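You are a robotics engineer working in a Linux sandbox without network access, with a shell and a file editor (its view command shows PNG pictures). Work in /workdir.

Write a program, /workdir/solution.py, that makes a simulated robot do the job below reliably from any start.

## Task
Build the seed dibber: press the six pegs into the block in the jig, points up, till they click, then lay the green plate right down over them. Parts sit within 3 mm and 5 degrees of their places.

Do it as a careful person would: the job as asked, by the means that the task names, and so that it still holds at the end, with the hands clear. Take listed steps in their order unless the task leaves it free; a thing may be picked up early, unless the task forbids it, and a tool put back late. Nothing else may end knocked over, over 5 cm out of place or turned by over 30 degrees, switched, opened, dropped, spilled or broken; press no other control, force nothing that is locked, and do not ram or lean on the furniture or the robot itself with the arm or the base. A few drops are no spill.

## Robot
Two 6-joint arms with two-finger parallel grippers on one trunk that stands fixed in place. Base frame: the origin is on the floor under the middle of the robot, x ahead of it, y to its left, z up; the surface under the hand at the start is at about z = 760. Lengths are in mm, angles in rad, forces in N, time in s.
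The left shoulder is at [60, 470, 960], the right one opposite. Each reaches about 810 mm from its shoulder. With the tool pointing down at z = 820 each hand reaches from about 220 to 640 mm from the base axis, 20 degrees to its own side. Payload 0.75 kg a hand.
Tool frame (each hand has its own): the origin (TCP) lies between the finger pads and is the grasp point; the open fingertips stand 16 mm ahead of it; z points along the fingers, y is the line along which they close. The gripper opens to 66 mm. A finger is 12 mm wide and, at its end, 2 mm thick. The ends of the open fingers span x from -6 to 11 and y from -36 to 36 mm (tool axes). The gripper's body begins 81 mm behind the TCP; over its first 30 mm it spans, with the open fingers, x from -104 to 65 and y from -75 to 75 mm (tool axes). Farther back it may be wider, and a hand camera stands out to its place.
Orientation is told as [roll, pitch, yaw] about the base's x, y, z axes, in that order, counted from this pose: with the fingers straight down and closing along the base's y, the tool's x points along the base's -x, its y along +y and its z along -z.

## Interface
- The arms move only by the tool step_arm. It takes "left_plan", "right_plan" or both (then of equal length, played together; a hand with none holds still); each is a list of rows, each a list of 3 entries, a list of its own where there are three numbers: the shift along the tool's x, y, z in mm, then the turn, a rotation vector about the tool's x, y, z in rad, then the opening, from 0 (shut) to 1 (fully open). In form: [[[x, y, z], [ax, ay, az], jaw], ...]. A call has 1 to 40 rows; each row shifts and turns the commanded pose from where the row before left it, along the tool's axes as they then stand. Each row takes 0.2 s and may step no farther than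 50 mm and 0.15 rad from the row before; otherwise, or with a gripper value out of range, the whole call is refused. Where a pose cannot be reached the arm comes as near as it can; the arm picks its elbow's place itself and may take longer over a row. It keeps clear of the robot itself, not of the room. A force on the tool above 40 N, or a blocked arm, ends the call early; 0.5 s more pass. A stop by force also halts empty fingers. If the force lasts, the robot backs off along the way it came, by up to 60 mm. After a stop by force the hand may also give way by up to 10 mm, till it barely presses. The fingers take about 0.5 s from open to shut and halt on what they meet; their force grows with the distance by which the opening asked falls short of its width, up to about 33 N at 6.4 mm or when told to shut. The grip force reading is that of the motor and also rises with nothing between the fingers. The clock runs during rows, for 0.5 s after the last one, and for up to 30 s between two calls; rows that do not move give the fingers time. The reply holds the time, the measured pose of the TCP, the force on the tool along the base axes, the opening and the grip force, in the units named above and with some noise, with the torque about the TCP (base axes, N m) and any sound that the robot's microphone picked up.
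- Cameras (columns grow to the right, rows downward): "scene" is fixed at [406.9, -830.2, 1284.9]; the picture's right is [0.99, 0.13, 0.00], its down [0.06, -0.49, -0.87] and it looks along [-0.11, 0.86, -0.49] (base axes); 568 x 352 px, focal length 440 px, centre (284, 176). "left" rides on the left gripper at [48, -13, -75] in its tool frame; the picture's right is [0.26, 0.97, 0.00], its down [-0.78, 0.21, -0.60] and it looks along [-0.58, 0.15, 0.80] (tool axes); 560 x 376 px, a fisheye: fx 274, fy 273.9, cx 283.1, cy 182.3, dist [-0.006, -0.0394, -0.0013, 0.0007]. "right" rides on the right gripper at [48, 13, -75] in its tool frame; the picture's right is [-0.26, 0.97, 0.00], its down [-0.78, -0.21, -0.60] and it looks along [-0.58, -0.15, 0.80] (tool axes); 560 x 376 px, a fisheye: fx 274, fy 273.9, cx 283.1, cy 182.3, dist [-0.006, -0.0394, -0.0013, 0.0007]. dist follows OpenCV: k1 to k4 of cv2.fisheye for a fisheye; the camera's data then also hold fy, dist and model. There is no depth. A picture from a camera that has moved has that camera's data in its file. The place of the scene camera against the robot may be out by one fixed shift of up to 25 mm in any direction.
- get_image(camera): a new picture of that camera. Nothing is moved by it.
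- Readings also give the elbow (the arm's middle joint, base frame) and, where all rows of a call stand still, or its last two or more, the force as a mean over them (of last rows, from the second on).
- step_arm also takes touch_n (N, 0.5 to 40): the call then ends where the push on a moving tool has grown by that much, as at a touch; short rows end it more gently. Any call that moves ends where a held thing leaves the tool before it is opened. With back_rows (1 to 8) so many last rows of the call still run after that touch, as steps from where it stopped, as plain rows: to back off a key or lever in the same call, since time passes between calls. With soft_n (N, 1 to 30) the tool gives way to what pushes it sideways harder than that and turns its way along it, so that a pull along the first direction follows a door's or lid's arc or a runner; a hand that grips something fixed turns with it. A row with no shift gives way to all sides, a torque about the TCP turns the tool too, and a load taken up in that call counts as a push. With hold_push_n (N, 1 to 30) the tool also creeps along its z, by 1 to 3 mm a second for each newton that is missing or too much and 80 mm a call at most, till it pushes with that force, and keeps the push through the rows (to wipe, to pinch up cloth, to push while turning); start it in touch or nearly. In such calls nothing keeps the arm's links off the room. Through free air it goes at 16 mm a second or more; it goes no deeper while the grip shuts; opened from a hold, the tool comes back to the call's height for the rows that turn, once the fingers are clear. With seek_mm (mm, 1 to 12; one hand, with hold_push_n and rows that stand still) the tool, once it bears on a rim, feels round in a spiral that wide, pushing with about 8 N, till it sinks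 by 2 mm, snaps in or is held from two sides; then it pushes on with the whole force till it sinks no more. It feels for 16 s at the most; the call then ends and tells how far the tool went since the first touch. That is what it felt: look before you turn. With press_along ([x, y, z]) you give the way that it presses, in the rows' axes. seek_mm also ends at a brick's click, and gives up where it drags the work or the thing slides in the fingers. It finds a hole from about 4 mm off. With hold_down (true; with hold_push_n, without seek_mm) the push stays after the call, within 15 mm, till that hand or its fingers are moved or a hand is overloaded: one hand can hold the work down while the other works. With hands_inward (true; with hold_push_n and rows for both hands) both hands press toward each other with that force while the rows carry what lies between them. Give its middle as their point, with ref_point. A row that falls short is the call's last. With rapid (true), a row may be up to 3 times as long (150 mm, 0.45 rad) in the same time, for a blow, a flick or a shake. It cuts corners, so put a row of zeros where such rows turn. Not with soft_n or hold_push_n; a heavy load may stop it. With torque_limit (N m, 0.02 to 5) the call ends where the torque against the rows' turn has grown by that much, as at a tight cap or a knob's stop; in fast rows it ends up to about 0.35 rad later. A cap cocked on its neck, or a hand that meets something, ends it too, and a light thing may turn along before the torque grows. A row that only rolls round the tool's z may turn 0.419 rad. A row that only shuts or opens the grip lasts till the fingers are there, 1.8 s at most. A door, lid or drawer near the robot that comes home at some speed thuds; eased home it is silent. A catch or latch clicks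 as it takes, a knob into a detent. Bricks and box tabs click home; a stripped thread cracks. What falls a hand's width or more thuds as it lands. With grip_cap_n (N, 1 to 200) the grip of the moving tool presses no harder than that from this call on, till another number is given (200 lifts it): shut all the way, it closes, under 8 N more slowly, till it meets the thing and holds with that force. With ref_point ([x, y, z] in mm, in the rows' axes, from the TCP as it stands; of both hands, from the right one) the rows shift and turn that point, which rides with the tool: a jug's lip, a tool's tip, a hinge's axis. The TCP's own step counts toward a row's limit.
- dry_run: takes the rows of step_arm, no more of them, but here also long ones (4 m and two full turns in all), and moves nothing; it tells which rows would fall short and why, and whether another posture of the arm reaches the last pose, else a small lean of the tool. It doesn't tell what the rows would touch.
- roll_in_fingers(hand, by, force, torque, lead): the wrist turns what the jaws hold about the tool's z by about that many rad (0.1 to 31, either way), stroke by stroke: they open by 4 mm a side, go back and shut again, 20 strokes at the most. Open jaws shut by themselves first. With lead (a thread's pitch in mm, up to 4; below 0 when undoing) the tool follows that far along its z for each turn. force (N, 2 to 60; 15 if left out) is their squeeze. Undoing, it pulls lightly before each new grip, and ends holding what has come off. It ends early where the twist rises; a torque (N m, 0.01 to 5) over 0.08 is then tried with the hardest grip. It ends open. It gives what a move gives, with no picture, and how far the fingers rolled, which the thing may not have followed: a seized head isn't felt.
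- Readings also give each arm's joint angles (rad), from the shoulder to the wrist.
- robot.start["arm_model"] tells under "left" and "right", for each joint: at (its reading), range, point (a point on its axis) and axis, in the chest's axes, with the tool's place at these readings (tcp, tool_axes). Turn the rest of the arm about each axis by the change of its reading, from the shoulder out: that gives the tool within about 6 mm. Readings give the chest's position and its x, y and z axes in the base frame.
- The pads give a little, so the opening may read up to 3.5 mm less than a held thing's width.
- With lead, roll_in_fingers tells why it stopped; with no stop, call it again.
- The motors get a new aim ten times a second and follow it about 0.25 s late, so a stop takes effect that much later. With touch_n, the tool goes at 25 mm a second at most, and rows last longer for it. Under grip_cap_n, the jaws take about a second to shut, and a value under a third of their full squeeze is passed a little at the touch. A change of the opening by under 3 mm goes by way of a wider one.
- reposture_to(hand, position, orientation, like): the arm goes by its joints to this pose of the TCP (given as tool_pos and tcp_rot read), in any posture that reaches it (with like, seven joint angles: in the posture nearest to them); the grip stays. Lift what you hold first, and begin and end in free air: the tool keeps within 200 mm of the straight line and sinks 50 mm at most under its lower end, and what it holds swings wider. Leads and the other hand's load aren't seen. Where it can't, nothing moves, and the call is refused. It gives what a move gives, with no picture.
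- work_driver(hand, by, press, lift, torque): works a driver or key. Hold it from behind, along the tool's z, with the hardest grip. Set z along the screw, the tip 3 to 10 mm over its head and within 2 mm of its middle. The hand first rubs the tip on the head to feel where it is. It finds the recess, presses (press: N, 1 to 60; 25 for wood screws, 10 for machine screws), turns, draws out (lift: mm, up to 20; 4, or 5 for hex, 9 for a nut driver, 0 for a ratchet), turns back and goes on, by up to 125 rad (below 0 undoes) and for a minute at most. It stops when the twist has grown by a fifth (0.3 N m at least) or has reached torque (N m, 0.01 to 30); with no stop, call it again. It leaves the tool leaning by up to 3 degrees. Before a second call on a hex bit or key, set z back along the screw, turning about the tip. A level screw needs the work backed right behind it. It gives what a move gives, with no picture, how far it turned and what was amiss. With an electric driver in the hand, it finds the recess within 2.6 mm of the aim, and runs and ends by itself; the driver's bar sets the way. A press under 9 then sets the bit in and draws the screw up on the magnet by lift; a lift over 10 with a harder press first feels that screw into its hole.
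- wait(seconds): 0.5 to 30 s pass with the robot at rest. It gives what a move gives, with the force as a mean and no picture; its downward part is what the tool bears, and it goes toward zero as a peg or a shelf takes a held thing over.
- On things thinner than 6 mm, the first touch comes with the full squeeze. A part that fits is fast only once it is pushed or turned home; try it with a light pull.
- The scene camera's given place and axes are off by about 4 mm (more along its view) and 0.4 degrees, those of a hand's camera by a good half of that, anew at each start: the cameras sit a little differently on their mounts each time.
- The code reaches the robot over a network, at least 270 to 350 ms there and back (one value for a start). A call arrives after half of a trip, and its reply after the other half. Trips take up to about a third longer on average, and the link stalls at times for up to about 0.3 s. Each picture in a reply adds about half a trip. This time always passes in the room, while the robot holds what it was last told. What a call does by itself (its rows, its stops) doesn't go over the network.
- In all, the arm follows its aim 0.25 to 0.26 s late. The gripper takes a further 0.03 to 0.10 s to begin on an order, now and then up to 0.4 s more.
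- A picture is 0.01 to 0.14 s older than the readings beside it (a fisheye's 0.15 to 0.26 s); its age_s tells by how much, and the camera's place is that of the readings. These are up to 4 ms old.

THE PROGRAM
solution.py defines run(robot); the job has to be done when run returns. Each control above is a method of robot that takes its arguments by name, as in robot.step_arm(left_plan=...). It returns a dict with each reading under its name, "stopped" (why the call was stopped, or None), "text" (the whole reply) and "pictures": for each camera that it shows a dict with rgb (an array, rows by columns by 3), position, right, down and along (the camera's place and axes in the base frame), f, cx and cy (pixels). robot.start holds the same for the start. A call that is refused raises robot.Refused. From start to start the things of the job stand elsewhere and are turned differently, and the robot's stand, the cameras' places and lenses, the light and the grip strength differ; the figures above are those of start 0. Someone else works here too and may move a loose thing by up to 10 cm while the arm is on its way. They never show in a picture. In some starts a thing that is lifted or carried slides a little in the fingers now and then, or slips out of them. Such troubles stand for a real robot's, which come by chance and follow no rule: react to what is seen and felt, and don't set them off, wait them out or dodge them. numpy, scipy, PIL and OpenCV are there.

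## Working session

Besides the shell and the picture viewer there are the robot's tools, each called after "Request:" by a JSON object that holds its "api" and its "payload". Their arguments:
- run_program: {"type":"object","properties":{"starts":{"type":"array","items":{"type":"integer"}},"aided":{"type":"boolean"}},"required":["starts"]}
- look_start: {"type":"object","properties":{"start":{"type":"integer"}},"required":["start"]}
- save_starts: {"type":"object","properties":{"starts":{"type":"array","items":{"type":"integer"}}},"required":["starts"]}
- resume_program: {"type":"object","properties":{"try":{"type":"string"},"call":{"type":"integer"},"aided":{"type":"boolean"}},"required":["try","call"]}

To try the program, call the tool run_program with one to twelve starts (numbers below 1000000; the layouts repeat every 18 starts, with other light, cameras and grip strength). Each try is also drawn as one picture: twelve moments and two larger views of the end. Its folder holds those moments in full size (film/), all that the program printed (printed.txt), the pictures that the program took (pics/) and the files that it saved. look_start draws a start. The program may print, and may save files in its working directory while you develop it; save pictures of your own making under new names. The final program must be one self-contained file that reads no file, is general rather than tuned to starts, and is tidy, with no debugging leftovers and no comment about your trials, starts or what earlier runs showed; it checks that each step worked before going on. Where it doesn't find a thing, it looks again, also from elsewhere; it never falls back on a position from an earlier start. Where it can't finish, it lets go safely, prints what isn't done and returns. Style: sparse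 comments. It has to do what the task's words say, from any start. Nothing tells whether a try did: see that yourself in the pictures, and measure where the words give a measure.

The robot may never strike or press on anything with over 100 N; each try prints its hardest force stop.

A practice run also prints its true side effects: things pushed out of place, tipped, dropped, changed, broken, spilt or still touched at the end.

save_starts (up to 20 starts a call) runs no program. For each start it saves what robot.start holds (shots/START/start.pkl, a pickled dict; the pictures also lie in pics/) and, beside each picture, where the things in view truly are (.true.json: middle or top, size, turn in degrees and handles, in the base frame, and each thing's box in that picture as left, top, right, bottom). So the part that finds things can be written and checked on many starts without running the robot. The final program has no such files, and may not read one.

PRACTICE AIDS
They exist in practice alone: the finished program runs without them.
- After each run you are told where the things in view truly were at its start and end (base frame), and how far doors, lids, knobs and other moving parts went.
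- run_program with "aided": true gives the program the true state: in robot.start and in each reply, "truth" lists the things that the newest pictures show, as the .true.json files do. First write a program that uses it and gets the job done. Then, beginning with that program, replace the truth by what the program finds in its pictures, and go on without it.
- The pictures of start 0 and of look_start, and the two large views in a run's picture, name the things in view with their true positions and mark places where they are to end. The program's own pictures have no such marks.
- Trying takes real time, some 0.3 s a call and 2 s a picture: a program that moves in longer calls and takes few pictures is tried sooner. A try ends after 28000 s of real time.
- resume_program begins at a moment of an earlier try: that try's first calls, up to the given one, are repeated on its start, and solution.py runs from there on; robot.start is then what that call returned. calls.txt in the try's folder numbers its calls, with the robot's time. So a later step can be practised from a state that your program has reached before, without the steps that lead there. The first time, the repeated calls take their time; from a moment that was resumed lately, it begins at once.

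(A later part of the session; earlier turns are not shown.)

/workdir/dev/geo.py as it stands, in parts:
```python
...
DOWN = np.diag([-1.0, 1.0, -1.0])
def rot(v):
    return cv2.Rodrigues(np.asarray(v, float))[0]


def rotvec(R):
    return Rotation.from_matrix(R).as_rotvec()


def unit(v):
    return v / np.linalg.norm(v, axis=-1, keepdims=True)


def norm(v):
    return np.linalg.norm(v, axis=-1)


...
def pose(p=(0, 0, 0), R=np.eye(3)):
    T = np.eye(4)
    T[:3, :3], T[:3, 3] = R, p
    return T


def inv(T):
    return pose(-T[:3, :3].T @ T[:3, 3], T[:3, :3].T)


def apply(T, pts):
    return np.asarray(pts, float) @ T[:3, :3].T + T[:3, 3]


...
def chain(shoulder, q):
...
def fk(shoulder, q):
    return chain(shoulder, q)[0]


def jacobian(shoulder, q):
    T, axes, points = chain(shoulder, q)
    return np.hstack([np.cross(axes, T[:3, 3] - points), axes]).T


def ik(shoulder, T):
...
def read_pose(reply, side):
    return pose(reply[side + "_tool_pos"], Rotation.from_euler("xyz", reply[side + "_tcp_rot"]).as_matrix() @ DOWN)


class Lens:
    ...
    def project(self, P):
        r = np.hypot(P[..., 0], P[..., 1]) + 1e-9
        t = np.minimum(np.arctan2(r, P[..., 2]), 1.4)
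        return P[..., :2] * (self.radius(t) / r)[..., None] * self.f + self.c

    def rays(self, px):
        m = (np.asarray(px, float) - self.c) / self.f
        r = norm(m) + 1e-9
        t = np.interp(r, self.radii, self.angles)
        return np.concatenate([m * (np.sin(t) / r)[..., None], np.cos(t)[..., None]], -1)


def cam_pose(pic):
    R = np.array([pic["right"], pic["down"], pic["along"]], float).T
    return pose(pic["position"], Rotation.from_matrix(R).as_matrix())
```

```bash
cd /workdir/dev; cat > a1.py <<'E'
from geo import *
import pickle
np.set_printoptions(precision=4,suppress=True,linewidth=160)
SH={'left':np.array([60,470,960.]),'right':np.array([60,-470,960.])}
for st in (4,10,20):
    s,L=pickle.load(open(f'../runs/003_start{st}/log.pkl','rb'))
    for H in SH:
        E=[];Tq=[];M=[];A=[];B=[];J=[]
        for h,T,r,g in L:
            if h!=H: continue
            Tr=read_pose(r,h); q=ik(SH[h],Tr); qc=ik(SH[h],T)
            sg=-1 if h=='left' else 1
            J.append(q-np.array(r[h+'_joint angles'])[[0,1,3,4,5,6]]*[sg,1,1,sg,1,sg])
            w=np.r_[np.array(r[h+'_contact_force'])/1000,r[h+'_wrist_torque']]
            E.append(qc-q);Tq.append(jacobian(SH[h],q).T@w)
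            C=cam_pose(g['pictures'][h]);m=inv(Tr)@C; M.append(np.r_[m[:3,3],rotvec(m[:3,:3])])
            A.append(np.hstack([Tr[:3,:3],np.eye(3)]));B.append(C[:3,3]-Tr[:3,3])
        E,Tq,M=map(np.array,(E,Tq,M))
        x,res,_,_=np.linalg.lstsq(np.vstack(A),np.concatenate(B),rcond=None)
        print(st,H,'mount',M.mean(0),M.std(0),x,np.sqrt(res/len(B)/3)); print(' jdiff',np.mean(J,0),np.std(J,0))
        print(' kp',(E*Tq).sum(0)/(E*E).sum(0),'corr',np.array([np.corrcoef(E[:,i],Tq[:,i])[0,1] for i in range(6)]))
        print(' emin',E.min(0),'emax',E.max(0))
        if st==4 and H=='right':
            Q=np.array([ik(SH[h],T) for h,T,r,g in L if h==H])
            for i in range(1,20): print((E[i]*1000).round(1),(Q[i]-Q[i-1]).round(2),Tq[i].round(2))
E
python3 a1.py
```

```text
4 left mount [ 47.852  -12.3372 -75.3852  -0.5432  -0.4193   1.266 ] [0.4946 0.5291 0.2093 0.0008 0.0011 0.0006] [ 47.6996 -12.5819 -74.9531   0.1289   0.8061   0.3168] [0.1543]
 jdiff [ 0.0002 -0.     -0.     -0.0001 -0.0001 -0.0003] [0.0007 0.0007 0.0014 0.0012 0.0014 0.0012]
 kp [  71.7954    3.6371 -127.7536  -13.1794   82.4295   -2.6112] corr [ 0.2543  0.1937 -0.7146 -0.4066  0.3369 -0.4081]
 emin [-0.0032 -0.0311 -0.0172 -0.0058 -0.0137 -0.0068] emax [0.0051 0.0227 0.0119 0.0081 0.0105 0.0113]
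4 right mount [ 47.9991  12.7842 -76.0491  -0.4478  -0.5828   1.7612] [0.5993 0.5793 0.2419 0.0008 0.001  0.0007] [ 47.6559  12.634  -75.0254  -0.7847  -0.2137   1.1026] [0.1464]
 jdiff [-0.      0.      0.0001 -0.0002 -0.0003  0.0008] [0.0006 0.0008 0.001  0.0011 0.0014 0.001 ]
 kp [  -9.0583    3.5567 -177.7564   -4.1236   45.3542   -1.1968] corr [-0.07    0.4354 -0.7012 -0.1588  0.2168 -0.2335]
 emin [-0.0042 -0.0376 -0.0121 -0.0131 -0.0127 -0.0091] emax [0.0039 0.0134 0.0108 0.015  0.0095 0.0101]
[-3.4  7.7 -6.8  1.8  3.8 -1.4] [-0.25  0.36 -0.7   1.06  0.2  -0.59] [ 0.86  0.58  1.87 -0.25  1.31  0.05]
[ 3.4  1.3  5.9 -5.  -4.9  0.5] [ 0.24  0.09 -0.31 -0.42  0.35  0.01] [ 0.21  0.99  2.07 -0.07  1.52 -0.04]
[  1.3 -37.6  10.8  -2.8  -6.3   0.1] [ 0.34 -0.15  0.34 -0.46 -0.35  0.15] [ 0.21 -0.23 -2.04 -0.13 -1.61  0.01]
[ -1.4 -30.1   4.2  -1.   -2.   -4.7] [-0.46 -0.03  0.11  0.52 -0.03 -0.96] [-0.27  0.16 -1.75  0.02 -1.43 -0.  ]
[  3.3 -20.2  -0.8  -8.4  -2.5   8.1] [-0.61 -0.57  0.73  0.18 -0.06 -0.35] [-0.02 -0.29 -1.67  0.32 -0.85 -0.05]
[  0.6  11.6 -10.7  -1.    2.5  -2.8] [ 0.9   0.17 -0.15 -0.59 -0.49  0.33] [-0.11  0.31  1.52  0.14  0.83  0.06]
[  0.6 -20.6  -8.5  -3.6   9.5  -0.1] [-0.34 -0.04 -0.    0.1   0.57 -0.47] [ 0.15  0.72 -0.05  0.04 -0.59 -0.02]
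[-1.  11.5  0.7 -5.3 -1.   6.4] [-0.17  0.07  0.03  0.01 -0.06  0.02] [-0.05 -0.72 -0.86 -0.14 -0.01 -0.01]
[-1.   7.6 -7.6 10.9 -1.5 -2. ] [ 0.63  0.49 -0.81  0.25 -0.03  0.53] [-0.15  0.72  1.81 -0.24  1.31 -0.  ]
[ -1.2 -31.3   5.   -9.8   3.2  -1.5] [-0.6  -0.11  0.14 -0.42  0.55 -1.35] [ 0.37  0.03 -1.23  0.08 -1.09 -0.  ]
[ 2.   7.7 -4.5  2.1  0.1  6.1] [ 0.35  0.25 -0.52  0.14  0.04  0.42] [-0.17  0.88  2.07 -0.03  1.73  0.02]
[  0.5 -35.8   9.9   2.6 -11.    0.6] [ 0.46 -0.26  0.53 -0.19 -0.76  1.11] [ 0.22 -0.48 -2.22 -0.16 -1.56 -0.  ]
[  0.2 -22.4   0.7 -10.2   4.8   1.6] [-1.04 -0.26  0.38  0.36  0.44 -1.28] [ 0.06 -0.07 -1.97  0.05 -1.4   0.01]
[  1.7  11.7 -12.1   5.2  -5.2   1.8] [ 0.94  0.12 -0.15 -0.21 -0.55  0.96] [0.25 0.5  1.75 0.21 1.16 0.01]
[-2.3  7.9 -1.2 -3.8 -4.3 -2.5] [-0.17  0.14 -0.23 -0.13  0.53 -1.17] [-0.6   0.54  1.64  0.08  1.    0.04]
[ -2.9 -28.8   2.9   9.   -0.8  -8. ] [-0.05 -0.05  0.15  0.54 -0.54 -0.39] [ 0.41  0.08 -1.6   0.22 -1.13 -0.  ]
[ -3.3 -21.3  -1.2  -3.7   5.6   2. ] [-0.25 -0.2   0.26 -0.25  0.15  0.01] [-0.12 -0.21 -1.81 -0.03 -1.18 -0.01]
[ 2.4 13.4 -9.2 -2.8  4.2  0.5] [ 0.29  0.25 -0.23 -0.42  0.17  0.02] [-0.54  0.05  1.68  0.15  1.16 -0.02]
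[ -4.  -27.8   7.2  15.   -7.3  -9.1] [-0.2  -0.19  0.11  0.82 -0.3  -0.33] [-0.41  0.57 -1.39  0.06 -1.16  0.01]
10 left mount [ 47.1249 -12.8359 -75.286   -0.5443  -0.4188   1.265 ] [0.4791 0.8498 0.2916 0.001  0.0011 0.0006] [ 47.6541 -12.6891 -75.0981   0.4542  -1.0347   0.1861] [0.144]
 jdiff [ 0.0001 -0.0002  0.0002  0.0002 -0.0005 -0.0003] [0.0006 0.0007 0.0012 0.0013 0.0012 0.0009]
 kp [ -17.0094   20.1021 -150.3158   -8.5671   92.3159   -0.9655] corr [-0.1373  0.8297 -0.6965 -0.4962  0.4026 -0.1844]
 emin [-0.0056 -0.0297 -0.0215 -0.0056 -0.013  -0.0114] emax [0.0046 0.0184 0.0158 0.0103 0.0126 0.0075]
10 right mount [ 47.3504  12.6855 -76.2714  -0.4481  -0.5832   1.7598] [0.7182 0.9504 0.2779 0.0011 0.0009 0.0007] [ 47.7142  12.6662 -75.0493   0.7096   0.8861   1.3349] [0.1317]
 jdiff [ 0.     -0.0003  0.0003 -0.0001 -0.0007  0.0007] [0.0006 0.0008 0.001  0.0012 0.001  0.0012]
 kp [   6.9884   -0.2938 -162.6247   -3.0328   -1.2766   -1.698 ] corr [ 0.0419  0.1927 -0.7469  0.018  -0.0043 -0.4387]
 emin [-0.0066 -0.0358 -0.015  -0.008  -0.0092 -0.0113] emax [0.0034 0.0167 0.0158 0.0143 0.0089 0.0078]
20 left mount [ 47.8554 -12.8244 -75.3411  -0.5432  -0.4186   1.2647] [0.4584 0.4778 0.1771 0.001  0.0011 0.0008] [ 47.6636 -12.7013 -75.1465  -0.6577   0.1282   0.1201] [0.179]
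 jdiff [-0.0001 -0.0001  0.0007  0.0004 -0.0007 -0.001 ] [0.0006 0.0009 0.0017 0.0013 0.0015 0.0011]
 kp [ -28.5691   13.7298 -179.0901   -3.3364  112.5309   -1.0382] corr [-0.22    0.6277 -0.7669  0.12    0.3369 -0.1142]
 emin [-0.0036 -0.0353 -0.0205 -0.0136 -0.0084 -0.0052] emax [0.0082 0.0195 0.0151 0.0001 0.0077 0.021 ]
20 right mount [ 47.9178  12.4308 -75.8852  -0.448   -0.5824   1.7596] [0.5297 0.4472 0.2917 0.0011 0.001  0.0007] [ 47.733   12.6531 -75.3101   0.2252  -0.6825   0.6118] [0.1724]
 jdiff [-0.0002 -0.0001 -0.      0.0002 -0.0002  0.0008] [0.0006 0.0009 0.0013 0.0012 0.0014 0.0015]
 kp [  19.4104    9.8927 -194.6735   -9.666   105.8803    1.3044] corr [ 0.1511  0.6063 -0.8036 -0.2744  0.501   0.2563]
 emin [-0.0076 -0.0381 -0.0132 -0.0131 -0.0156 -0.0082] emax [0.0036 0.0142 0.0134 0.014  0.0094 0.0079]
```

```bash
cd /workdir/dev; cat > v0.py <<'E'
from geo import *
def sample(img,px):
    px=np.asarray(px,np.float32); sh=px.shape[:-1]
    p=px.reshape(-1,sh[-1],2)
    return cv2.remap(img,p[...,0],p[...,1],cv2.INTER_LINEAR,borderMode=cv2.BORDER_CONSTANT).reshape(sh+img.shape[2:])
def dark_spots(rgb):
    img=cv2.GaussianBlur(rgb.astype(np.float32),(0,0),0.8)
    g=img[...,1]
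    bg=cv2.morphologyEx(g,cv2.MORPH_CLOSE,np.ones((41,41),np.uint8))
    bg2=cv2.morphologyEx(g,cv2.MORPH_CLOSE,np.ones((17,17),np.uint8))
    out=[]
    for m in (g<0.55*bg2,g<0.55*bg,g<0.35*bg):
        cs,_=cv2.findContours(m.astype(np.uint8),cv2.RETR_LIST,cv2.CHAIN_APPROX_NONE)
        for c in cs:
            A=cv2.contourArea(c)
            if A<12 or A>2500 or len(c)<8: continue
            (x,y),(a,b),th=cv2.fitEllipse(c)
            if abs(A/(math.pi*a*b/4+1e-6)-1)>0.1 or min(a,b)<0.35*max(a,b): continue
            if any(np.hypot(x-o[0][0],y-o[0][1])<4 for o in out): continue
            t=np.linspace(0,2*math.pi,24,endpoint=False); th=math.radians(th)
            ring=np.c_[(a*0.6+2.5)*np.cos(t),(b*0.6+2.5)*np.sin(t)]@np.array([[math.cos(th),math.sin(th)],[-math.sin(th),math.cos(th)]])+[x,y]
            col=np.median(sample(img,ring),0); ins=sample(img,[[x,y]])[0]
            if ins[1]>0.6*col[1]: continue
            out.append((np.array([x,y]),max(a,b)+1,col,ins))
    return out
def on_plane(lens,C,px,z):
    d=lens.rays(px)@C[:3,:3].T
    return C[:3,3]+d*((z-C[2,3])/d[...,2])[...,None]
def hole_edge(img,lens,C,c,r):
    Ci=inv(C); t=np.linspace(0,2*math.pi,32,endpoint=False); u=np.c_[np.cos(t),np.sin(t),0*t]
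    for it in range(3):
        P=lens.project(apply(Ci,c+r*u)); tg=np.roll(P,-1,0)-np.roll(P,1,0); n=unit(np.c_[tg[:,1],-tg[:,0]])
        n*=np.sign(((P-P.mean(0))*n).sum(1))[:,None]
        s=np.arange(-3,3.01,0.25)
        prof=sample(img,P[:,None]+n[:,None]*s[:,None])
        d=np.gradient(prof,axis=1); w=np.maximum(d-0.5*d.max(1,keepdims=True),0)+1e-9
        off=(w*s).sum(1)/w.sum(1); ok=(prof[:,-3]-prof[:,2])>0.3*np.median(prof[:,-3])
        if ok.sum()<28: return None
        E=on_plane(lens,C,(P+n*off[:,None])[ok],c[2])
        A=np.c_[u[ok,:2],np.ones(ok.sum())]; b=norm(E-c)
        x=np.linalg.lstsq(A,b,rcond=None)[0]; c=c+[x[0],x[1],0]; r=x[2]
        if not 2<r<12: return None
    return lens.project(apply(Ci,c)),r,np.std(A@x-b)
def pnp(lens,C,P,px):
    f=lambda x:(lens.project(apply(inv(C@pose(x[:3],rot(x[3:]/100))),P))-px).ravel()
    r=least_squares(f,np.zeros(6),loss='soft_l1'); x=r.x
    return C@pose(x[:3],rot(x[3:]/100)),r.fun
def grid(a,b): return np.array([[i*a,j*b/2,0] for i in(-1,0,1) for j in(-1,1)],float)
E
cat > a2.py <<'E'
from v0 import *
import pickle
np.set_printoptions(precision=2,suppress=True,linewidth=160)
ALL={}
for st in (4,10,20):
    s,L=pickle.load(open(f'../runs/003_start{st}/log.pkl','rb'))
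    tr={t['name']:t for t in s['truth']}
    P=[];R=[]
    for n,a,b,dy,r in(('dibber block',40,36,0,4.5),('peg rack',42,42,90,5),('depth plate',40,36,0,8.5)):
        t=tr[n]; P.append(apply(pose(t['centre'][:2]+[t['foot_top_z'][1]],rot(Z*math.radians(t['yaw']+dy))),grid(a,b)));R+=[r]*6
    P=np.vstack(P); obs=[]
    for k,(h,T,r,g) in enumerate(L):
        pic=g['pictures'][h]; lens=Lens(pic); C=cam_pose(pic); C0=C.copy()
        sp=dark_spots(pic['rgb']); px=np.array([o[0] for o in sp]); rays=lens.rays(px)
        M=unit(apply(inv(C),P)); best=(0,)
        for i in range(18):
            for j in range(len(sp)):
                if M[i]@rays[j]<math.cos(0.17): continue
                Q=rot(np.cross(M[i],rays[j])); d=norm((M@Q.T)[:,None]-rays[None]); sc=np.exp(-(d.min(1)/0.025)**2).sum()
                if sc>best[0]: best=(sc,d)
        if best[0]<2: continue
        d=best[1]; I=np.where(d.min(1)<0.035)[0]
        if len(I)<5: continue
        C,res=pnp(lens,C,P[I],px[d.argmin(1)[I]])
        d=norm(lens.project(apply(inv(C),P))[:,None]-px[None]); o=[]
        img=pic['rgb'][...,1].astype(np.float32)
        for i in np.where(d.min(1)<6)[0]:
            e=hole_edge(img,lens,C,on_plane(lens,C,px[d[i].argmin()],P[i,2]),R[i])
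            if e and e[2]<0.3 and abs(e[1]/R[i]-1)<0.2: o.append((i,*e[0],e[1],e[2]))
        if len(o)>=5: obs.append((k,h,C0,C,np.array(o),T))
    O=np.vstack([o[4] for o in obs]); print(st,len(obs),[(O[O[:,0]//6==j,3:].mean(0),(O[:,0]//6==j).sum()) for j in range(3)])
    # bundle
    def world(x):
        out=[]
        for j,(n,dy) in enumerate((('dibber block',0),('peg rack',90),('depth plate',0))):
            t=tr[n]; d=np.zeros(3) if j==0 else x[4+3*j-3:4+3*j]; ab=[x[:2],(42,42),x[2:4]][j]
            out.append(apply(pose(np.array(t['centre'][:2]+[t['foot_top_z'][1]])+[d[0],d[1],0],rot(Z*math.radians(t['yaw']+dy+d[2]))),grid(*ab)))
        return np.vstack(out)
    def f(x):
        W=world(x); l=Lens(pic); l.f=l.f+x[10]; l.c=l.c+x[11:13]; l.k=l.k+[x[13]/100,0,0,0]
        return np.concatenate([x[4:10]*0.5,(x[2:4]-x[:2])*0.01]+[(l.project(apply(inv(o[3]@pose(y[:3],rot(y[3:]/100))),W[o[4][:,0].astype(int)]))-o[4][:,1:3]).ravel() for o,y in zip(obs,x[14:].reshape(-1,6))])
    r=least_squares(f,np.r_[40,36,40,36,np.zeros(10+6*len(obs))],loss='soft_l1',f_scale=0.3,max_nfev=15)
    print(r.x[:14],np.std(r.fun),np.median(np.abs(r.fun)))
    ALL[st]=(world(r.x),[(o[0],o[1],o[2],o[3]@pose(y[:3],rot(y[3:]/100)),o[4],o[5]) for o,y in zip(obs,r.x[14:].reshape(-1,6))],r.x[:14])
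pickle.dump(ALL,open('cal.pkl','wb'))
for o in ALL[10][1]: print(o[0],o[1],len(o[4]),o[3][:3,3]-o[2][:3,3],np.degrees(rotvec(o[3][:3,:3]@o[2][:3,:3].T)))
E
time python3 a2.py
```

```text
4 44 [(array([4.81, 0.11]), np.int64(118)), (array([5.74, 0.1 ]), np.int64(193)), (array([7.69, 0.13]), np.int64(30))]
[39.96 35.95 39.96 35.86 -0.02 -0.06 -0.04 -0.19  0.19 -0.38  0.58  0.26 -0.04 -0.12] 0.07351637016842687 0.027882258452414987
10 40 [(array([4.96, 0.13]), np.int64(182)), (array([5.9 , 0.12]), np.int64(96)), (array([7.78, 0.17]), np.int64(35))]
[39.98 35.95 39.96 36.01  0.04 -0.01 -0.03  0.45 -0.13  0.21  0.76  0.31 -0.22 -0.17] 0.04537607640110935 0.028353202995390347
20 34 [(array([4.99, 0.14]), np.int64(177)), (array([5.9 , 0.14]), np.int64(46)), (array([7.75, 0.15]), np.int64(20))]
[40.   35.99 40.14 36.14  0.39  0.38 -0.39  0.32  0.08 -0.3  -0.23  0.15 -0.56 -0.12] 0.046737979075670864 0.024884022896543456
0 left 7 [-5.54 -9.52  4.08] [-3.09 -1.77  2.58]
1 left 8 [-3.54 -9.65 -1.12] [-1.88 -3.18  2.28]
2 left 6 [-1.79 -7.6  -0.98] [-0.93 -3.35  3.13]
4 left 7 [-1.52 -6.76 -1.77] [ 0.06 -2.34  3.73]
5 left 7 [-5.45 -9.12 -6.12] [ 1.74 -3.22  3.77]
6 left 9 [-3.57 -8.14 -2.38] [ 0.03 -2.01  3.07]
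7 left 12 [-6.54 -9.38 -1.5 ] [-0.96 -1.8   3.51]
11 left 5 [-6.01 -9.39 -5.28] [ 1.11 -3.57  3.69]
12 left 6 [-8.9  -7.24 -2.45] [ 1.07 -4.09  3.25]
14 left 5 [-8.24 -7.56 -4.51] [-0.07 -3.26  3.14]
15 left 5 [-6.41 -7.25 -0.6 ] [-0.44 -1.26  2.49]
16 left 9 [-9.21 -9.27 -1.4 ] [-1.9  -1.64  2.75]
17 left 8 [-9.73 -6.24 -2.82] [-0.19 -4.67  2.81]
18 left 5 [-8.63 -5.29 -1.42] [-0.26 -3.4   2.94]
20 left 7 [-8.46 -4.93 -1.2 ] [ 2.12 -3.16  3.36]
21 left 8 [-9.23 -4.32 -0.98] [ 0.56 -3.41  3.67]
22 left 9 [-9.06 -4.28  0.18] [-1.36 -4.16  2.69]
23 left 5 [-8.74 -5.61 -1.89] [-0.58 -3.59  2.91]
26 left 6 [-8.47 -5.5  -0.02] [-3.12 -3.25  1.18]
27 left 5 [-6.86 -1.51  0.26] [ 0.79 -2.22  3.56]
29 right 8 [-2.17  0.35 -3.43] [-0.16 -0.2   1.17]
30 right 6 [ 1.3  -2.04 -2.03] [0.48 0.46 1.18]
31 right 8 [-1.09 -1.2  -3.64] [-0.28 -0.12  1.05]
32 right 8 [-0.51 -0.59 -1.83] [ 0.92 -0.21  0.72]
33 right 13 [-1.03 -1.81 -3.29] [0.02 0.02 1.03]
34 right 13 [-1.14 -1.49 -3.38] [-0.02  0.39  1.26]
38 right 13 [-0.26 -2.46 -4.15] [-0.59  0.09  0.93]
39 right 10 [ 0.02 -2.52 -4.09] [-0.28  0.05  1.1 ]
40 right 11 [-0.9  -2.   -2.88] [ 0.27 -0.03  1.04]
42 right 5 [-4.03 -2.65 -3.03] [ 0.59 -0.42  1.25]
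44 right 8 [-0.75 -3.14 -3.76] [0.55 0.07 1.11]
45 right 5 [-0.6  -2.38 -3.07] [ 0.48 -0.33  0.94]
46 right 5 [ 0.1  -2.58 -3.01] [ 0.75 -0.11  1.04]
48 right 7 [ 1.72 -2.93 -4.4 ] [0.62 0.71 1.22]
50 right 13 [ 1.36 -3.88 -3.59] [-0.2   0.92  1.1 ]
51 right 5 [-1.31 -2.42 -2.32] [-0.08  0.05  1.1 ]
52 right 11 [ 1.91 -3.24 -3.51] [-0.28  1.17  1.12]
53 right 9 [ 0.98 -2.47 -4.2 ] [0.8  0.62 1.19]
54 right 9 [ 0.73 -2.46 -4.02] [0.8  0.53 1.15]
55 right 7 [ 2.08 -3.22 -3.73] [-0.21  0.87  1.09]
real	0m16.652s
user	0m20.372s
sys	0m0.340s
```

```bash
cd /workdir/dev; cat > a3.py <<'E'
from v0 import *
import pickle,sys
np.set_printoptions(precision=2,suppress=True,linewidth=180)
SH={'left':np.array([60,470,960.]),'right':np.array([60,-470,960.])}
MT={'left':pose([47.7,-12.65,-75.05],rot([-0.5436,-0.4189,1.2652])),'right':pose([47.7,12.65,-75.05],rot([-0.448,-0.5828,1.7602]))}
ALL=pickle.load(open('cal.pkl','rb'))
def grav(h,q):
    T,ax,pt=chain(SH[h],q)
    ms=[(0.8,(pt[1]+pt[2])/2,1),(0.7,(pt[2]+pt[3])/2,2),(0.7,apply(T,[-10,0,-120]),5)]
    return np.array([sum(np.cross(p-pt[j],-Z*9.81*m)@ax[j] for m,p,k in ms if j<=k)/1000 for j in range(6)])
if __name__=='__main__':
  for st in ALL:
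    W,obs,xx=ALL[st]
    s,L=pickle.load(open(f'../runs/003_start{st}/log.pkl','rb')); lens=Lens(s['pictures']['left'])
    for h in SH:
        O=[o for o in obs if o[1]==h]
        Q=[ik(SH[h],o[2]@inv(MT[h])) for o in O]; G=[grav(h,q) for q in Q]
        DQ=[q-ik(SH[h],read_pose(L[o[0]-1][2] if o[0] else s,h)) for o,q in zip(O,Q)]
        def res(x,mode):
            out=[x[:6]/30*.3,x[6:9]/2*.3,x[9:12]/4*.3,x[12:30]/30*.3,x[30:]/10*0.05]
            for n,(o,q,g,dq) in enumerate(zip(O,Q,G,DQ)):
                e=x[:6].copy()
                if mode>0: e+=x[12:18]*g
                if mode>1: e+=x[18:24]*np.tanh(g/0.05)
                if mode==3: e+=x[24:30]*np.tanh(dq/0.02)
                if mode==4: e+=x[30+6*n:36+6*n]
                C=fk(SH[h],q+e/1000)@MT[h]@pose(x[6:9],rot(x[9:12]/1000))
                out.append((lens.project(apply(inv(C),W[o[4][:,0].astype(int)]))-o[4][:,1:3]).ravel())
            return np.concatenate(out)
        for mode in range(4):
            r=least_squares(res,np.zeros(30),args=(mode,)); print(st,h,mode,np.std(r.fun[30:]).round(2),end=' | ')
        print();print(r.x.reshape(5,6).round(1))
E
time python3 a3.py
```

```text
4 left 0 0.29 | 4 left 1 0.27 | 4 left 2 0.27 | 4 left 3 0.23 | 
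[[-20.7   5.1   2.3  41.7 -15.8   0.9]
 [  1.3   0.8  -2.   -3.2   0.2  -0.1]
 [  0.   -0.4  -3.6  -1.5  -6.9   1. ]
 [ -0.    5.1   2.3  -0.4  -0.5   6.1]
 [ -0.3  -0.1  -0.3  -0.7  -0.    1.3]]
4 right 0 0.54 | 4 right 1 0.4 | 4 right 2 0.4 | 4 right 3 0.36 | 
[[-14.    6.  -11.1  29.9  12.9 -51.6]
 [  1.3   0.8   3.6  -2.9  -3.2  -3.9]
 [  0.   -0.7   4.5 -14.6   6.6  -0.3]
 [  0.    6.  -11.1   0.9  -0.3  -1.6]
 [ -0.5  -0.3   0.1  -0.1   0.3   0.8]]
10 left 0 0.71 | 10 left 1 0.59 | 10 left 2 0.59 | 10 left 3 0.47 | 
[[-23.5  -9.5  15.1  40.6 -33.8 -88.1]
 [ -0.9  -1.5   1.7   1.    1.6  -0.5]
 [  0.    1.3  -5.1  11.5  -1.3  -0.2]
 [  0.   -9.4  15.1   1.    0.1  -2.4]
 [ -0.5  -2.1  -2.7   0.5  -1.1   0. ]]
10 right 0 0.22 | 10 right 1 0.19 | 10 right 2 0.19 | 10 right 3 0.17 | 
[[ -5.5  -0.8   3.    9.8  -2.7 -26.8]
 [  0.6  -2.2   1.2  -7.1   0.6  -0.3]
 [  0.    0.2   0.5   1.5  13.2  -0. ]
 [  0.   -0.8   3.   -0.   -1.5  -1.9]
 [ -0.   -0.1  -0.3   0.2  -0.2   0.2]]
20 left 0 0.37 | 20 left 1 0.26 | 20 left 2 0.24 | 20 left 3 0.2 | 
[[-15.3  13.3  -2.3  52.1 -13.7 -24. ]
 [  2.3   2.8  -1.1   1.2   3.3   1.3]
 [ -0.   -1.7  -0.1 -22.  -14.5  -0.6]
 [ -0.   13.3  -2.3  -0.1   0.4  -5.5]
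 [ -0.2   0.3   0.1  -0.2  -1.1  -1.1]]
20 right 0 0.42 | 20 right 1 0.3 | 20 right 2 0.29 | 20 right 3 0.24 | 
[[-5.7 -5.4 -0.1 28.6 -1.2 18.4]
 [ 0.2 -2.3  8.1  1.6 -1.9 -1. ]
 [ 0.   0.6  0.9 17.7 16.   0.2]
 [ 0.  -5.4 -0.1 -0.8 -0.7 -0.1]
 [ 0.2  0.4  0.4 -1.1  0.6 -0.6]]
real	0m15.204s
user	0m27.655s
sys	0m0.090s
```

```bash
cd /workdir; cat > dev/exp3.py <<'E'
import pickle
SH={'left':np.array([60,470,960.]),'right':np.array([60,-470,960.])}
def run(robot):
    s=robot.start; h='right'; log=[]
    cmd={h:read_pose(s,h) for h in SH}
    def go(T,jaw=1,tag='',still=2,**kw):
        q0,q1=ik(SH[h],cmd[h]),ik(SH[h],T)
        n=int(max(norm(T[:3,3]-cmd[h][:3,3])/20,np.abs(q1-q0).max()/0.08))+1
        Ts=[cmd[h]]+[fk(SH[h],q0+(q1-q0)*(i+1)/n) for i in range(n)]
        D=[inv(a)@b for a,b in zip(Ts,Ts[1:])]
        rows=[[d[:3,3].tolist(),rotvec(d[:3,:3]).tolist(),jaw] for d in D]+[[[0,0,0],[0,0,0],jaw]]*still
        r=robot.step_arm(**{h+'_plan':rows},**kw)
        if r['stopped'] or 'reach' in r['text']: print(r['text'])
        cmd[h]=T; log.append((tag,T,r))
        return r
    T0=pose([415,-120,870],rot(Z*0.8)@DOWN); q0=ik(SH[h],T0)
    go(T0,0,'a')
    for t in (1,2,4,8): log.append(('wait',T0,robot.wait(seconds=t)))
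    amp=np.array([3,8,-5,4,4,4])*1e-3
    for k in list(range(1,8))+list(range(6,-8,-1))+list(range(-6,4)):
        go(fk(SH[h],q0+amp*k),0,'st')
    for z in (840,820,810,805,800,795,790,785,780,775,770,765,760,770,780,790,800,810,830):
        go(pose([415,-120,z],T0[:3,:3]),0,'z')
    go(pose([415,-120,780],T0[:3,:3]),0,'touch',touch_n=5)
    for i in range(2): log.append(('after',cmd[h],robot.step_arm(right_plan=[[[0,0,-20*i],[0,0,0],0]]*2)))
    pickle.dump((s,log),open('log.pkl','wb'))
E
cat dev/geo.py dev/exp3.py > solution.py
```

```text
(no output)
```

Request:
{"api": "run_program", "payload": {"starts": [10], "aided": true}}

```text
start 10: the program ran to its end; ended at 98 s after 58 calls; force stops 1, the hardest at 45 N; side effects: none; picture: runs/004_start10/film.png
truly, at the start (base frame, mm): depth plate middle [306.0, -295.0, 783.0], turned -112.0 degrees; dibber peg middle [333.0, 155.0, 786.0], turned 88.0 degrees; dibber peg middle [365.0, 153.0, 786.0], turned 115.0 degrees; dibber peg middle [460.0, 134.0, 786.0], turned 89.0 degrees; dibber peg middle [291.0, 74.0, 786.0], turned -11.0 degrees; dibber peg middle [369.0, 19.0, 786.0], turned 138.0 degrees; dibber peg middle [471.0, 19.0, 786.0], turned -67.0 degrees; dibber block middle [415.0, -100.0, 778.0], turned -90.0 degrees; peg rack middle [380.0, 90.0, 773.0], turned -90.0 degrees; plate rest middle [306.0, -295.0, 769.0], turned -112.0 degrees; rubber stamp middle [550.0, -150.0, 799.0], turned -90.0 degrees; blunt pencil middle [580.0, -278.0, 763.0], turned -86.0 degrees; ink pad middle [555.0, -57.0, 766.0], turned 0.0 degrees; blunt pencil middle [610.0, -278.0, 763.0], turned -93.0 degrees; ink pad lid middle [555.0, 17.0, 762.0], turned to 180.0 degrees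 (shut 0.0, open 180.0); front bottom slat middle [680.0, -60.0, 813.0], turned -90.0 degrees
truly, at the end (base frame, mm): depth plate middle [306.0, -295.0, 783.0], turned -112.0 degrees; dibber peg middle [333.0, 155.0, 786.0], turned 88.0 degrees; dibber peg middle [365.0, 153.0, 786.0], turned 115.0 degrees; dibber peg middle [460.0, 134.0, 786.0], turned 89.0 degrees; dibber peg middle [291.0, 74.0, 786.0], turned -11.0 degrees; dibber peg middle [369.0, 19.0, 786.0], turned 138.0 degrees; dibber peg middle [471.0, 19.0, 786.0], turned -67.0 degrees; dibber block middle [416.0, -100.0, 778.0], turned -90.0 degrees; rubber stamp middle [550.0, -150.0, 799.0], turned -90.0 degrees; ink pad middle [555.0, -57.0, 766.0], turned 0.0 degrees; ink pad lid middle [555.0, 17.0, 762.0], turned to 180.0 degrees (shut 0.0, open 180.0); plate rest middle [306.0, -295.0, 769.0], turned -112.0 degrees; peg rack middle [380.0, 90.0, 773.0], turned -90.0 degrees; blunt pencil middle [580.0, -278.0, 763.0], turned -86.0 degrees; blunt pencil middle [610.0, -278.0, 763.0], turned -93.0 degrees; front bottom slat middle [680.0, -60.0, 813.0], turned -90.0 degrees
truly, parts that move: ink pad lid turns from 0 (shut) to 180 (open) degrees: 180 at the start, 180 to 180 on the way, 180 at the end
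time: 79.4
left_tool_pos: [281.6, 70.1, 1044.6]
left_tcp_rot: [0.016, 0.009, -0.002]
left_contact_force: [-0.2, 0.4, -0.4]
left_mean force: [0.29, -0.63, -0.95]
left_wrist_torque: [0.03, 0.02, -0.02]
left_grip_width: 66.1
left_grasp_force: 0.0
left_joint angles: [1.065, 0.361, 0.0, 1.126, 0.0, 1.672, 1.063]
left_elbow: [137.8, 329.6, 1219.0]
right_tool_pos: [419.8, -116.8, 806.3]
right_tcp_rot: [-0.004, -0.03, 0.798]
right_contact_force: [-3.5, -2.9, 12.9]
right_mean force: [-13.91, -13.95, 35.25]
right_wrist_torque: [-0.28, 0.22, 0.0]
right_grip_width: 0.4
right_grasp_force: 0.9
right_joint angles: [0.777, 0.691, 0.0, 1.393, -0.003, 1.03, -0.019]
right_elbow: [229.2, -301.4, 1152.0]
right joints allow a turn about the tool's z of: [2.967, -2.967]
chest position: [-0.3, -0.1, 960.0]
chest axes: [[1.0, 0.0, 0.0003], [0.0, 1.0, 0.0], [-0.0003, 0.0, 1.0]]
stops so far: 1, the hardest at 45 N
stopped in row 3 (right hand): the force on the tool passed its limit at 45 N (the readings are from after the stop); the commanded pose is now the measured one
```

```bash
cd /workdir/dev; cat > a4.py <<'E'
from geo import *
import pickle
np.set_printoptions(precision=1,suppress=True,linewidth=200)
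S=np.array([60,-470,960.])
s,L=pickle.load(open('../runs/004_start10/log.pkl','rb'))
q0=ik(S,L[0][1])
for tag,T,r in L:
    M=read_pose(r,'right');q=ik(S,M);qc=ik(S,T)
    if tag in('st','a','wait'): print(tag,round((qc-q0)[0]/.003),((qc-q)*1e3).round().astype(int),r['right_contact_force'])
    else: print(tag,T[2,3],M[:3,3],((qc-q)*1e3).round().astype(int),r.get('right_mean force'),r['right_wrist_torque'])
print(r['text'])
E
python3 a4.py
```

```text
a 0 [ 3  8 -3  0 -3  3] [-2.9, -4.3, 1.4]
wait 0 [ 2  7 -2  2 -2  2] [-2.6, -2.5, 0.9]
wait 0 [ 1  6  1  3 -3  0] [-2.5, -2.9, 0.2]
wait 0 [ 1  5  1  3 -1  1] [-2.1, -2.2, 0.2]
wait 0 [0 3 1 3 1 0] [-1.6, -1.7, -0.1]
st 1 [ 2 10 -3  7  5  3] [-4.2, -3.8, 0.9]
st 2 [ 3  8 -3  6  4  0] [-5.4, -5.3, -0.2]
st 3 [ 4 10 -6  5  5  3] [-4.2, -5.3, 0.2]
st 4 [ 4 11 -5  3  1  8] [-5.4, -4.8, -0.1]
st 5 [ 5  8 -3  3  0  4] [-5.4, -5.8, 0.0]
st 6 [ 4 11 -7  7  3  4] [-4.6, -5.2, -0.1]
st 7 [ 3 10 -2  8 -3  7] [-5.6, -5.0, 0.0]
st 6 [-1  3  1  3  0 -1] [1.8, 1.7, 1.0]
st 5 [-2 -6  7  2 -8 -2] [-0.3, 0.8, 0.2]
st 4 [ -2 -14  11  -1  -9  -5] [2.9, 2.8, 0.1]
st 3 [ -5 -21   9   3  -7  -3] [4.1, 4.5, 0.6]
st 2 [ -2 -29  11  -1  -9  -4] [3.4, 4.1, -0.8]
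st 1 [ -1 -31   4   1   2  -5] [5.6, 6.5, -0.9]
st 0 [  0 -34   8   3  -4   2] [6.3, 6.0, -0.5]
st -1 [  0 -34  12  -1  -8  -1] [4.7, 5.0, -1.5]
st -2 [ -1 -30   5   0  -4  -3] [6.0, 6.3, -0.9]
st -3 [ -2 -34   9   1  -6   2] [2.8, 3.7, -1.7]
st -4 [ -1 -33   8  -3  -5   2] [4.7, 5.2, -1.6]
st -5 [ -2 -30   5  -3   1  -3] [6.5, 6.1, -0.5]
st -6 [ -3 -33   7  -2  -2  -7] [3.5, 4.4, -2.8]
st -7 [ -3 -34  10   1  -6  -1] [5.3, 5.9, -0.3]
st -6 [  0 -26  -2   5   6   1] [5.6, 6.4, -0.1]
st -5 [  2 -18  -6   7   5  -1] [1.1, -0.2, -2.0]
st -4 [ 2 -9 -7  2  0  1] [-3.7, -2.7, -0.7]
st -3 [  0   0 -10   7   6   4] [-2.1, -3.4, -1.3]
st -2 [ 1  6 -1  3  0 -2] [-3.7, -4.1, -0.4]
st -1 [ 1 13 -7  6  4  1] [-3.1, -3.0, 1.6]
st 0 [ 3 14 -9  5  4  4] [-2.0, -3.8, -0.1]
st 1 [ 3 11 -9  6  3  6] [-4.7, -4.1, 1.0]
st 2 [ 4  9 -4  4  0  3] [-3.6, -3.8, 0.2]
st 3 [ 1 14 -7  8  5  2] [-2.1, -2.3, 1.1]
z 840.0 [ 415.5 -117.7  846.5] [-4 11  4  3 -3 -8] [0.67, 0.85, 1.72] [-0.11, 0.11, 0.01]
z 820.0 [ 416.2 -117.4  826.4] [-3  9  6  3 -4 -8] [0.67, 0.71, 2.06] [-0.1, 0.1, -0.02]
z 810.0 [ 416.6 -117.   817. ] [-4 11  6  4 -2 -8] [0.43, 0.9, 2.07] [-0.12, 0.1, -0.02]
z 805.0 [ 416.3 -117.6  812.6] [-3 14  3  4 -3 -7] [0.84, 1.01, 1.74] [-0.1, 0.14, 0.01]
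z 800.0 [ 416.3 -117.6  806.3] [-3 10  5  4 -4 -7] [-0.21, 0.1, 3.31] [-0.14, 0.15, 0.0]
z 795.0 [ 416.7 -117.3  806.2] [ -3  19   7   4 -12  -9] [-2.28, -1.89, 11.76] [-0.24, 0.26, -0.02]
z 790.0 [ 417.4 -117.   806.1] [ -2  28   8   3 -18  -8] [-3.87, -3.9, 19.63] [-0.35, 0.34, -0.03]
z 785.0 [ 417.5 -116.9  806. ] [ -2  37  10   3 -28  -8] [-7.92, -7.98, 24.85] [-0.44, 0.44, -0.03]
z 780.0 [ 417.6 -116.9  805.9] [ -2  47   9   3 -35  -7] [-11.56, -11.29, 31.2] [-0.55, 0.59, -0.01]
z 775.0 [ 419.8 -116.8  806.3] [  1  58   9   4 -37  -3] [-13.91, -13.95, 35.25] [-0.28, 0.22, 0.0]
z 770.0 [ 418.9 -116.4  806.3] [ -2  66  12   8 -53  -7] [0.4, -0.54, 3.51] [-0.11, 0.15, 0.0]
z 765.0 [ 419.7 -115.4  806.3] [ -2  76  12   7 -55  -7] [-2.42, -2.88, 11.19] [-0.23, 0.2, 0.01]
z 760.0 [ 419.9 -115.3  806.2] [ -2  87  11   7 -63  -7] [-6.69, -6.81, 14.86] [-0.35, 0.33, 0.02]
z 770.0 [ 419.7 -115.4  806.4] [ -2  67  12   7 -45  -7] [-3.51, -2.71, 8.65] [0.03, -0.03, -0.02]
z 780.0 [ 417.2 -118.   806.4] [ -2  48   9   8 -41  -6] [0.13, -0.43, -0.57] [0.12, -0.12, -0.01]
z 790.0 [ 414.6 -120.5  807.3] [ -3  30  10   8 -44  -7] [-0.51, -0.92, -2.57] [0.11, -0.12, 0.01]
z 800.0 [ 413.6 -121.4  814.6] [ -3  25   8   8 -43  -8] [-0.05, -0.21, -3.1] [0.06, -0.12, -0.01]
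z 810.0 [ 413.3 -121.6  824.7] [ -3  24  10   8 -46  -8] [-0.18, -0.36, -3.32] [0.12, -0.11, 0.02]
z 830.0 [ 413.5 -121.2  844.9] [ -3  21  16   8 -49  -7] [-0.16, -0.37, -3.08] [0.08, -0.11, 0.02]
touch 780.0 [ 420.  -114.3  821.4] [ -4  72  20   7 -55  -8] [0.9, 0.96, 2.4] [-0.1, 0.13, 0.01]
after 780.0 [ 419.9 -114.5  821. ] [ -3  72  19   7 -54  -8] [0.58, 0.51, 2.01] [-0.05, 0.08, 0.01]
after 780.0 [ 414.1 -120.3  834.4] [  -4   89   38    8 -138   -8] None [0.06, -0.09, 0.03]
time: 98.0
left_tool_pos: [281.6, 70.1, 1044.5]
left_tcp_rot: [0.016, 0.009, -0.002]
left_contact_force: [0.7, -0.6, 0.9]
left_wrist_torque: [-0.02, -0.03, 0.01]
left_grip_width: 66.1
left_grasp_force: 0.0
left_joint angles: [1.065, 0.361, 0.0, 1.126, 0.0, 1.672, 1.063]
left_elbow: [137.8, 329.6, 1219.0]
right_tool_pos: [414.1, -120.3, 834.4]
right_tcp_rot: [-0.007, 0.011, 0.799]
right_contact_force: [-0.1, 0.2, -3.3]
right_wrist_torque: [0.06, -0.09, 0.03]
right_grip_width: 0.0
right_grasp_force: 0.0
right_joint angles: [0.782, 0.651, 0.0, 1.363, -0.007, 1.14, -0.016]
right_elbow: [224.5, -308.3, 1163.5]
right joints allow a turn about the tool's z of: [2.967, -2.967]
chest position: [-0.1, 0.0, 960.3]
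chest axes: [[1.0, 0.0, 0.0], [0.0, 1.0, 0.0], [0.0, 0.0, 1.0]]
stops so far: 1, the hardest at 45 N
```

```bash
cd /workdir/dev; cat > a5.py <<'E'
from a3 import *
from PIL import Image
s,L=pickle.load(open(f'../runs/003_start10/log.pkl','rb'))
print([(k,round(r[h+'_grip_width'])) for k,(h,T,r,g) in enumerate(L) if r[h+'_grip_width']<60])
ks=[29]+[k for k,(h,T,r,g) in enumerate(L) if h=='right' and 20<r[h+'_grip_width']<60][:1]+[k for k,(h,T,r,g) in enumerate(L) if h=='right' and r[h+'_grip_width']<10][:1]
out=[]
for k in ks:
    h,T,r,g=L[k];pic=g['pictures'][h];l=Lens(pic);w=r[h+'_grip_width']/2
    im=(255*(pic['rgb']/255.)**0.5).astype(np.uint8); im=cv2.resize(im,None,fx=4,fy=4,interpolation=cv2.INTER_CUBIC)
    for p in [(x,y,z) for x in(-6,6) for y in(-w,w) for z in (16,0)]:
        u=l.project(apply(inv(MT[h]),p))*4+1.5; cv2.circle(im,(int(u[0]),int(u[1])),3,(255,0,0),-1)
    out.append(im[95*4:215*4,160*4:440*4])
Image.fromarray(np.vstack(out)).save('../pics/m1.png')
a=Image.open('../shots/4/pics/000_scene.png').crop((330,0,480,160)).resize((600,640),Image.BICUBIC)
b=Image.open('../shots/0/pics/000_scene.png').crop((230,0,380,100)).resize((750,500),Image.BICUBIC)
W=Image.new('RGB',(1350,640));W.paste(a,(0,0));W.paste(b,(600,0));W.point(lambda v:255*(v/255)**0.6).save('../pics/m2.png')
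E
python3 a5.py
```

```text
[(11, 26), (19, 0), (27, 0), (31, 26), (35, 26), (43, 0), (47, 26), (51, 0)]
```

View /workdir/pics/m1.png

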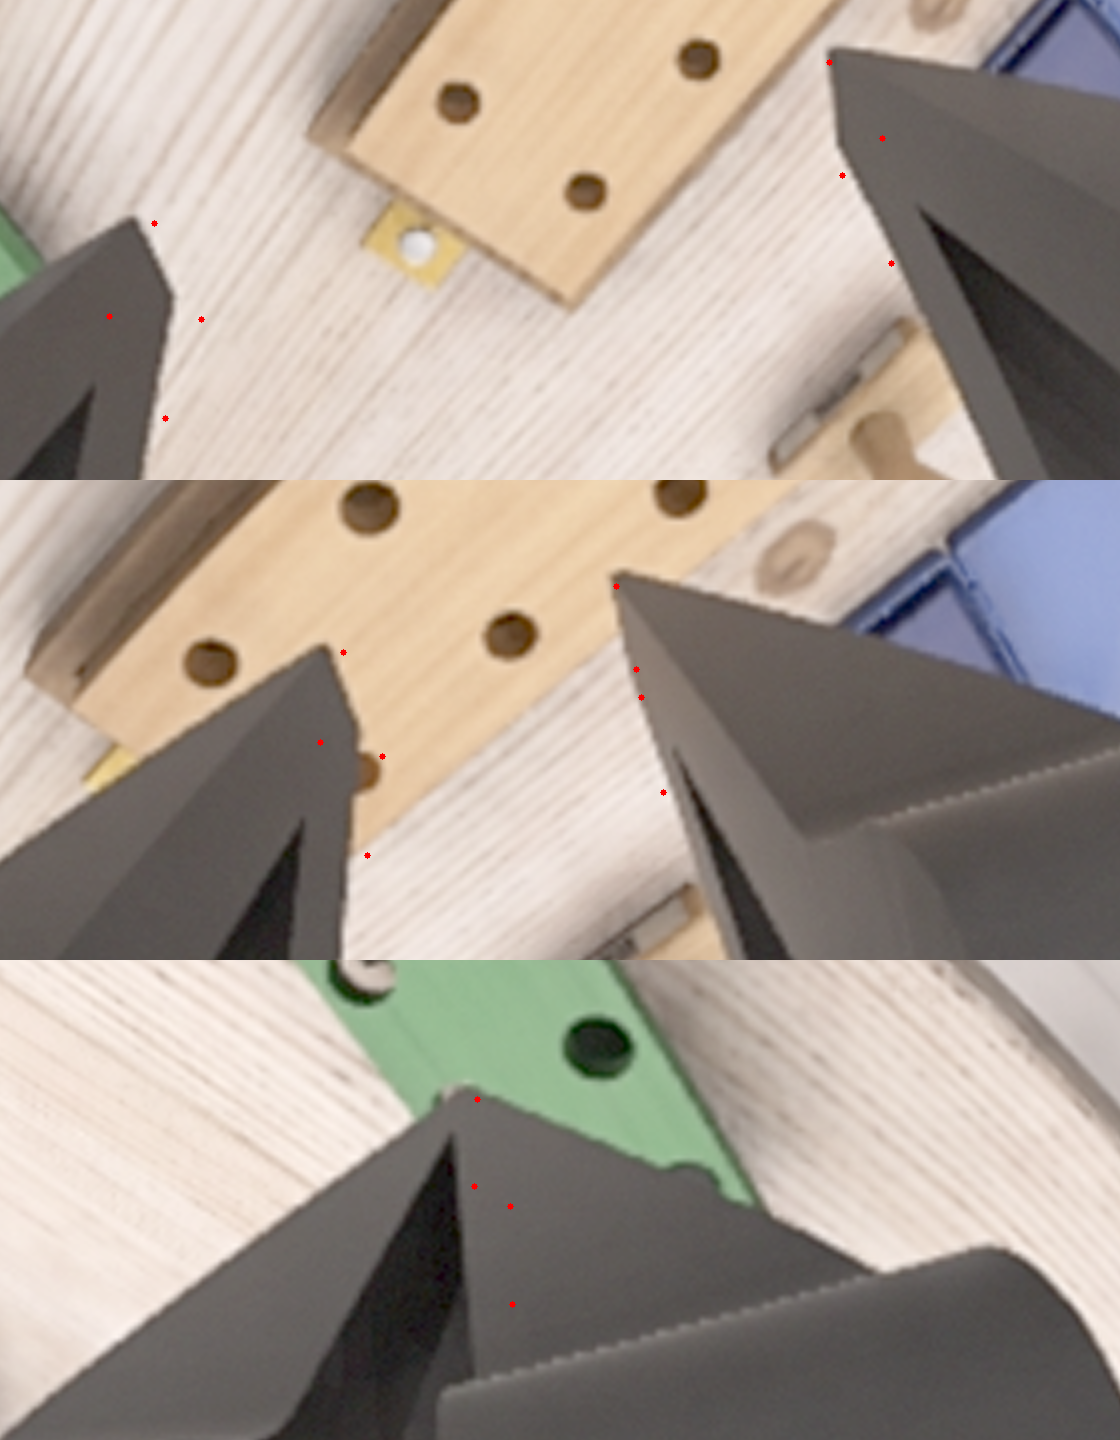

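View /workdir/pics/m2.png

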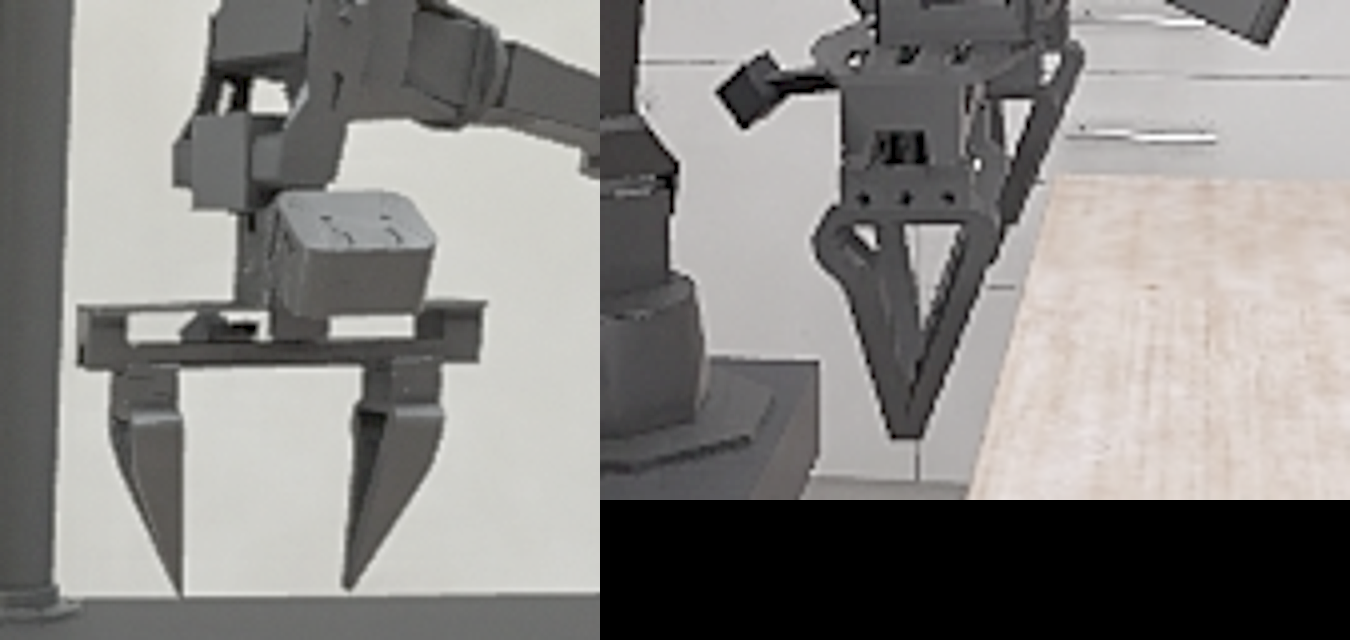

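```bash
cd /workdir/dev; cat > a6.py <<'E'
from a3 import *
from PIL import Image
c=[]
for st in ALL:
    s,L=pickle.load(open(f'../runs/003_start{st}/log.pkl','rb')); l=Lens(s['pictures']['left'])
    for o in ALL[st][1]:
        for t in s['truth']:
            if t['name']=='dibber peg' and t['centre'][2]<790:
                p=np.array(t['centre']); d=p-o[3][:3,3]; u=l.project(apply(inv(o[3]),p)); im=L[o[0]][3]['pictures'][o[1]]['rgb']
                if 30<u[1]<340 and 60<u[0]<500 and im[int(u[1]),int(u[0]),0]>1.5*im[int(u[1]),int(u[0]),1]+5:
                    side=unit(np.cross(d,Z)); a,b=np.meshgrid(np.arange(-11,11,1/10),np.arange(32,-32,-1/10))
                    w=sample(im,l.project(apply(inv(o[3]),p+a[...,None]*side+b[...,None]*Z))).copy()
                    for z in (0,12,20,30,40,52): w[int((58-z)*10),::4]=(0,0,255)
                    for x in (-7.5,-5,5,7.5): w[::6,int((11+x)*10)]=(0,255,0)
                    c.append((norm(d[:2])**2/norm(d)**3,w,norm(d),d[2]/norm(d)))
c.sort(key=lambda x:-x[0]); print([(round(x[2]),round(x[3],2)) for x in c[:7]])
Image.fromarray(np.hstack([x[1] for x in c[:7]])).save('../pics/m1.png')
E
python3 a6.py
```

```text
[(226, np.float64(-0.66)), (257, np.float64(-0.61)), (284, np.float64(-0.6)), (298, np.float64(-0.57)), (324, np.float64(-0.52)), (302, np.float64(-0.57)), (221, np.float64(-0.71))]
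```

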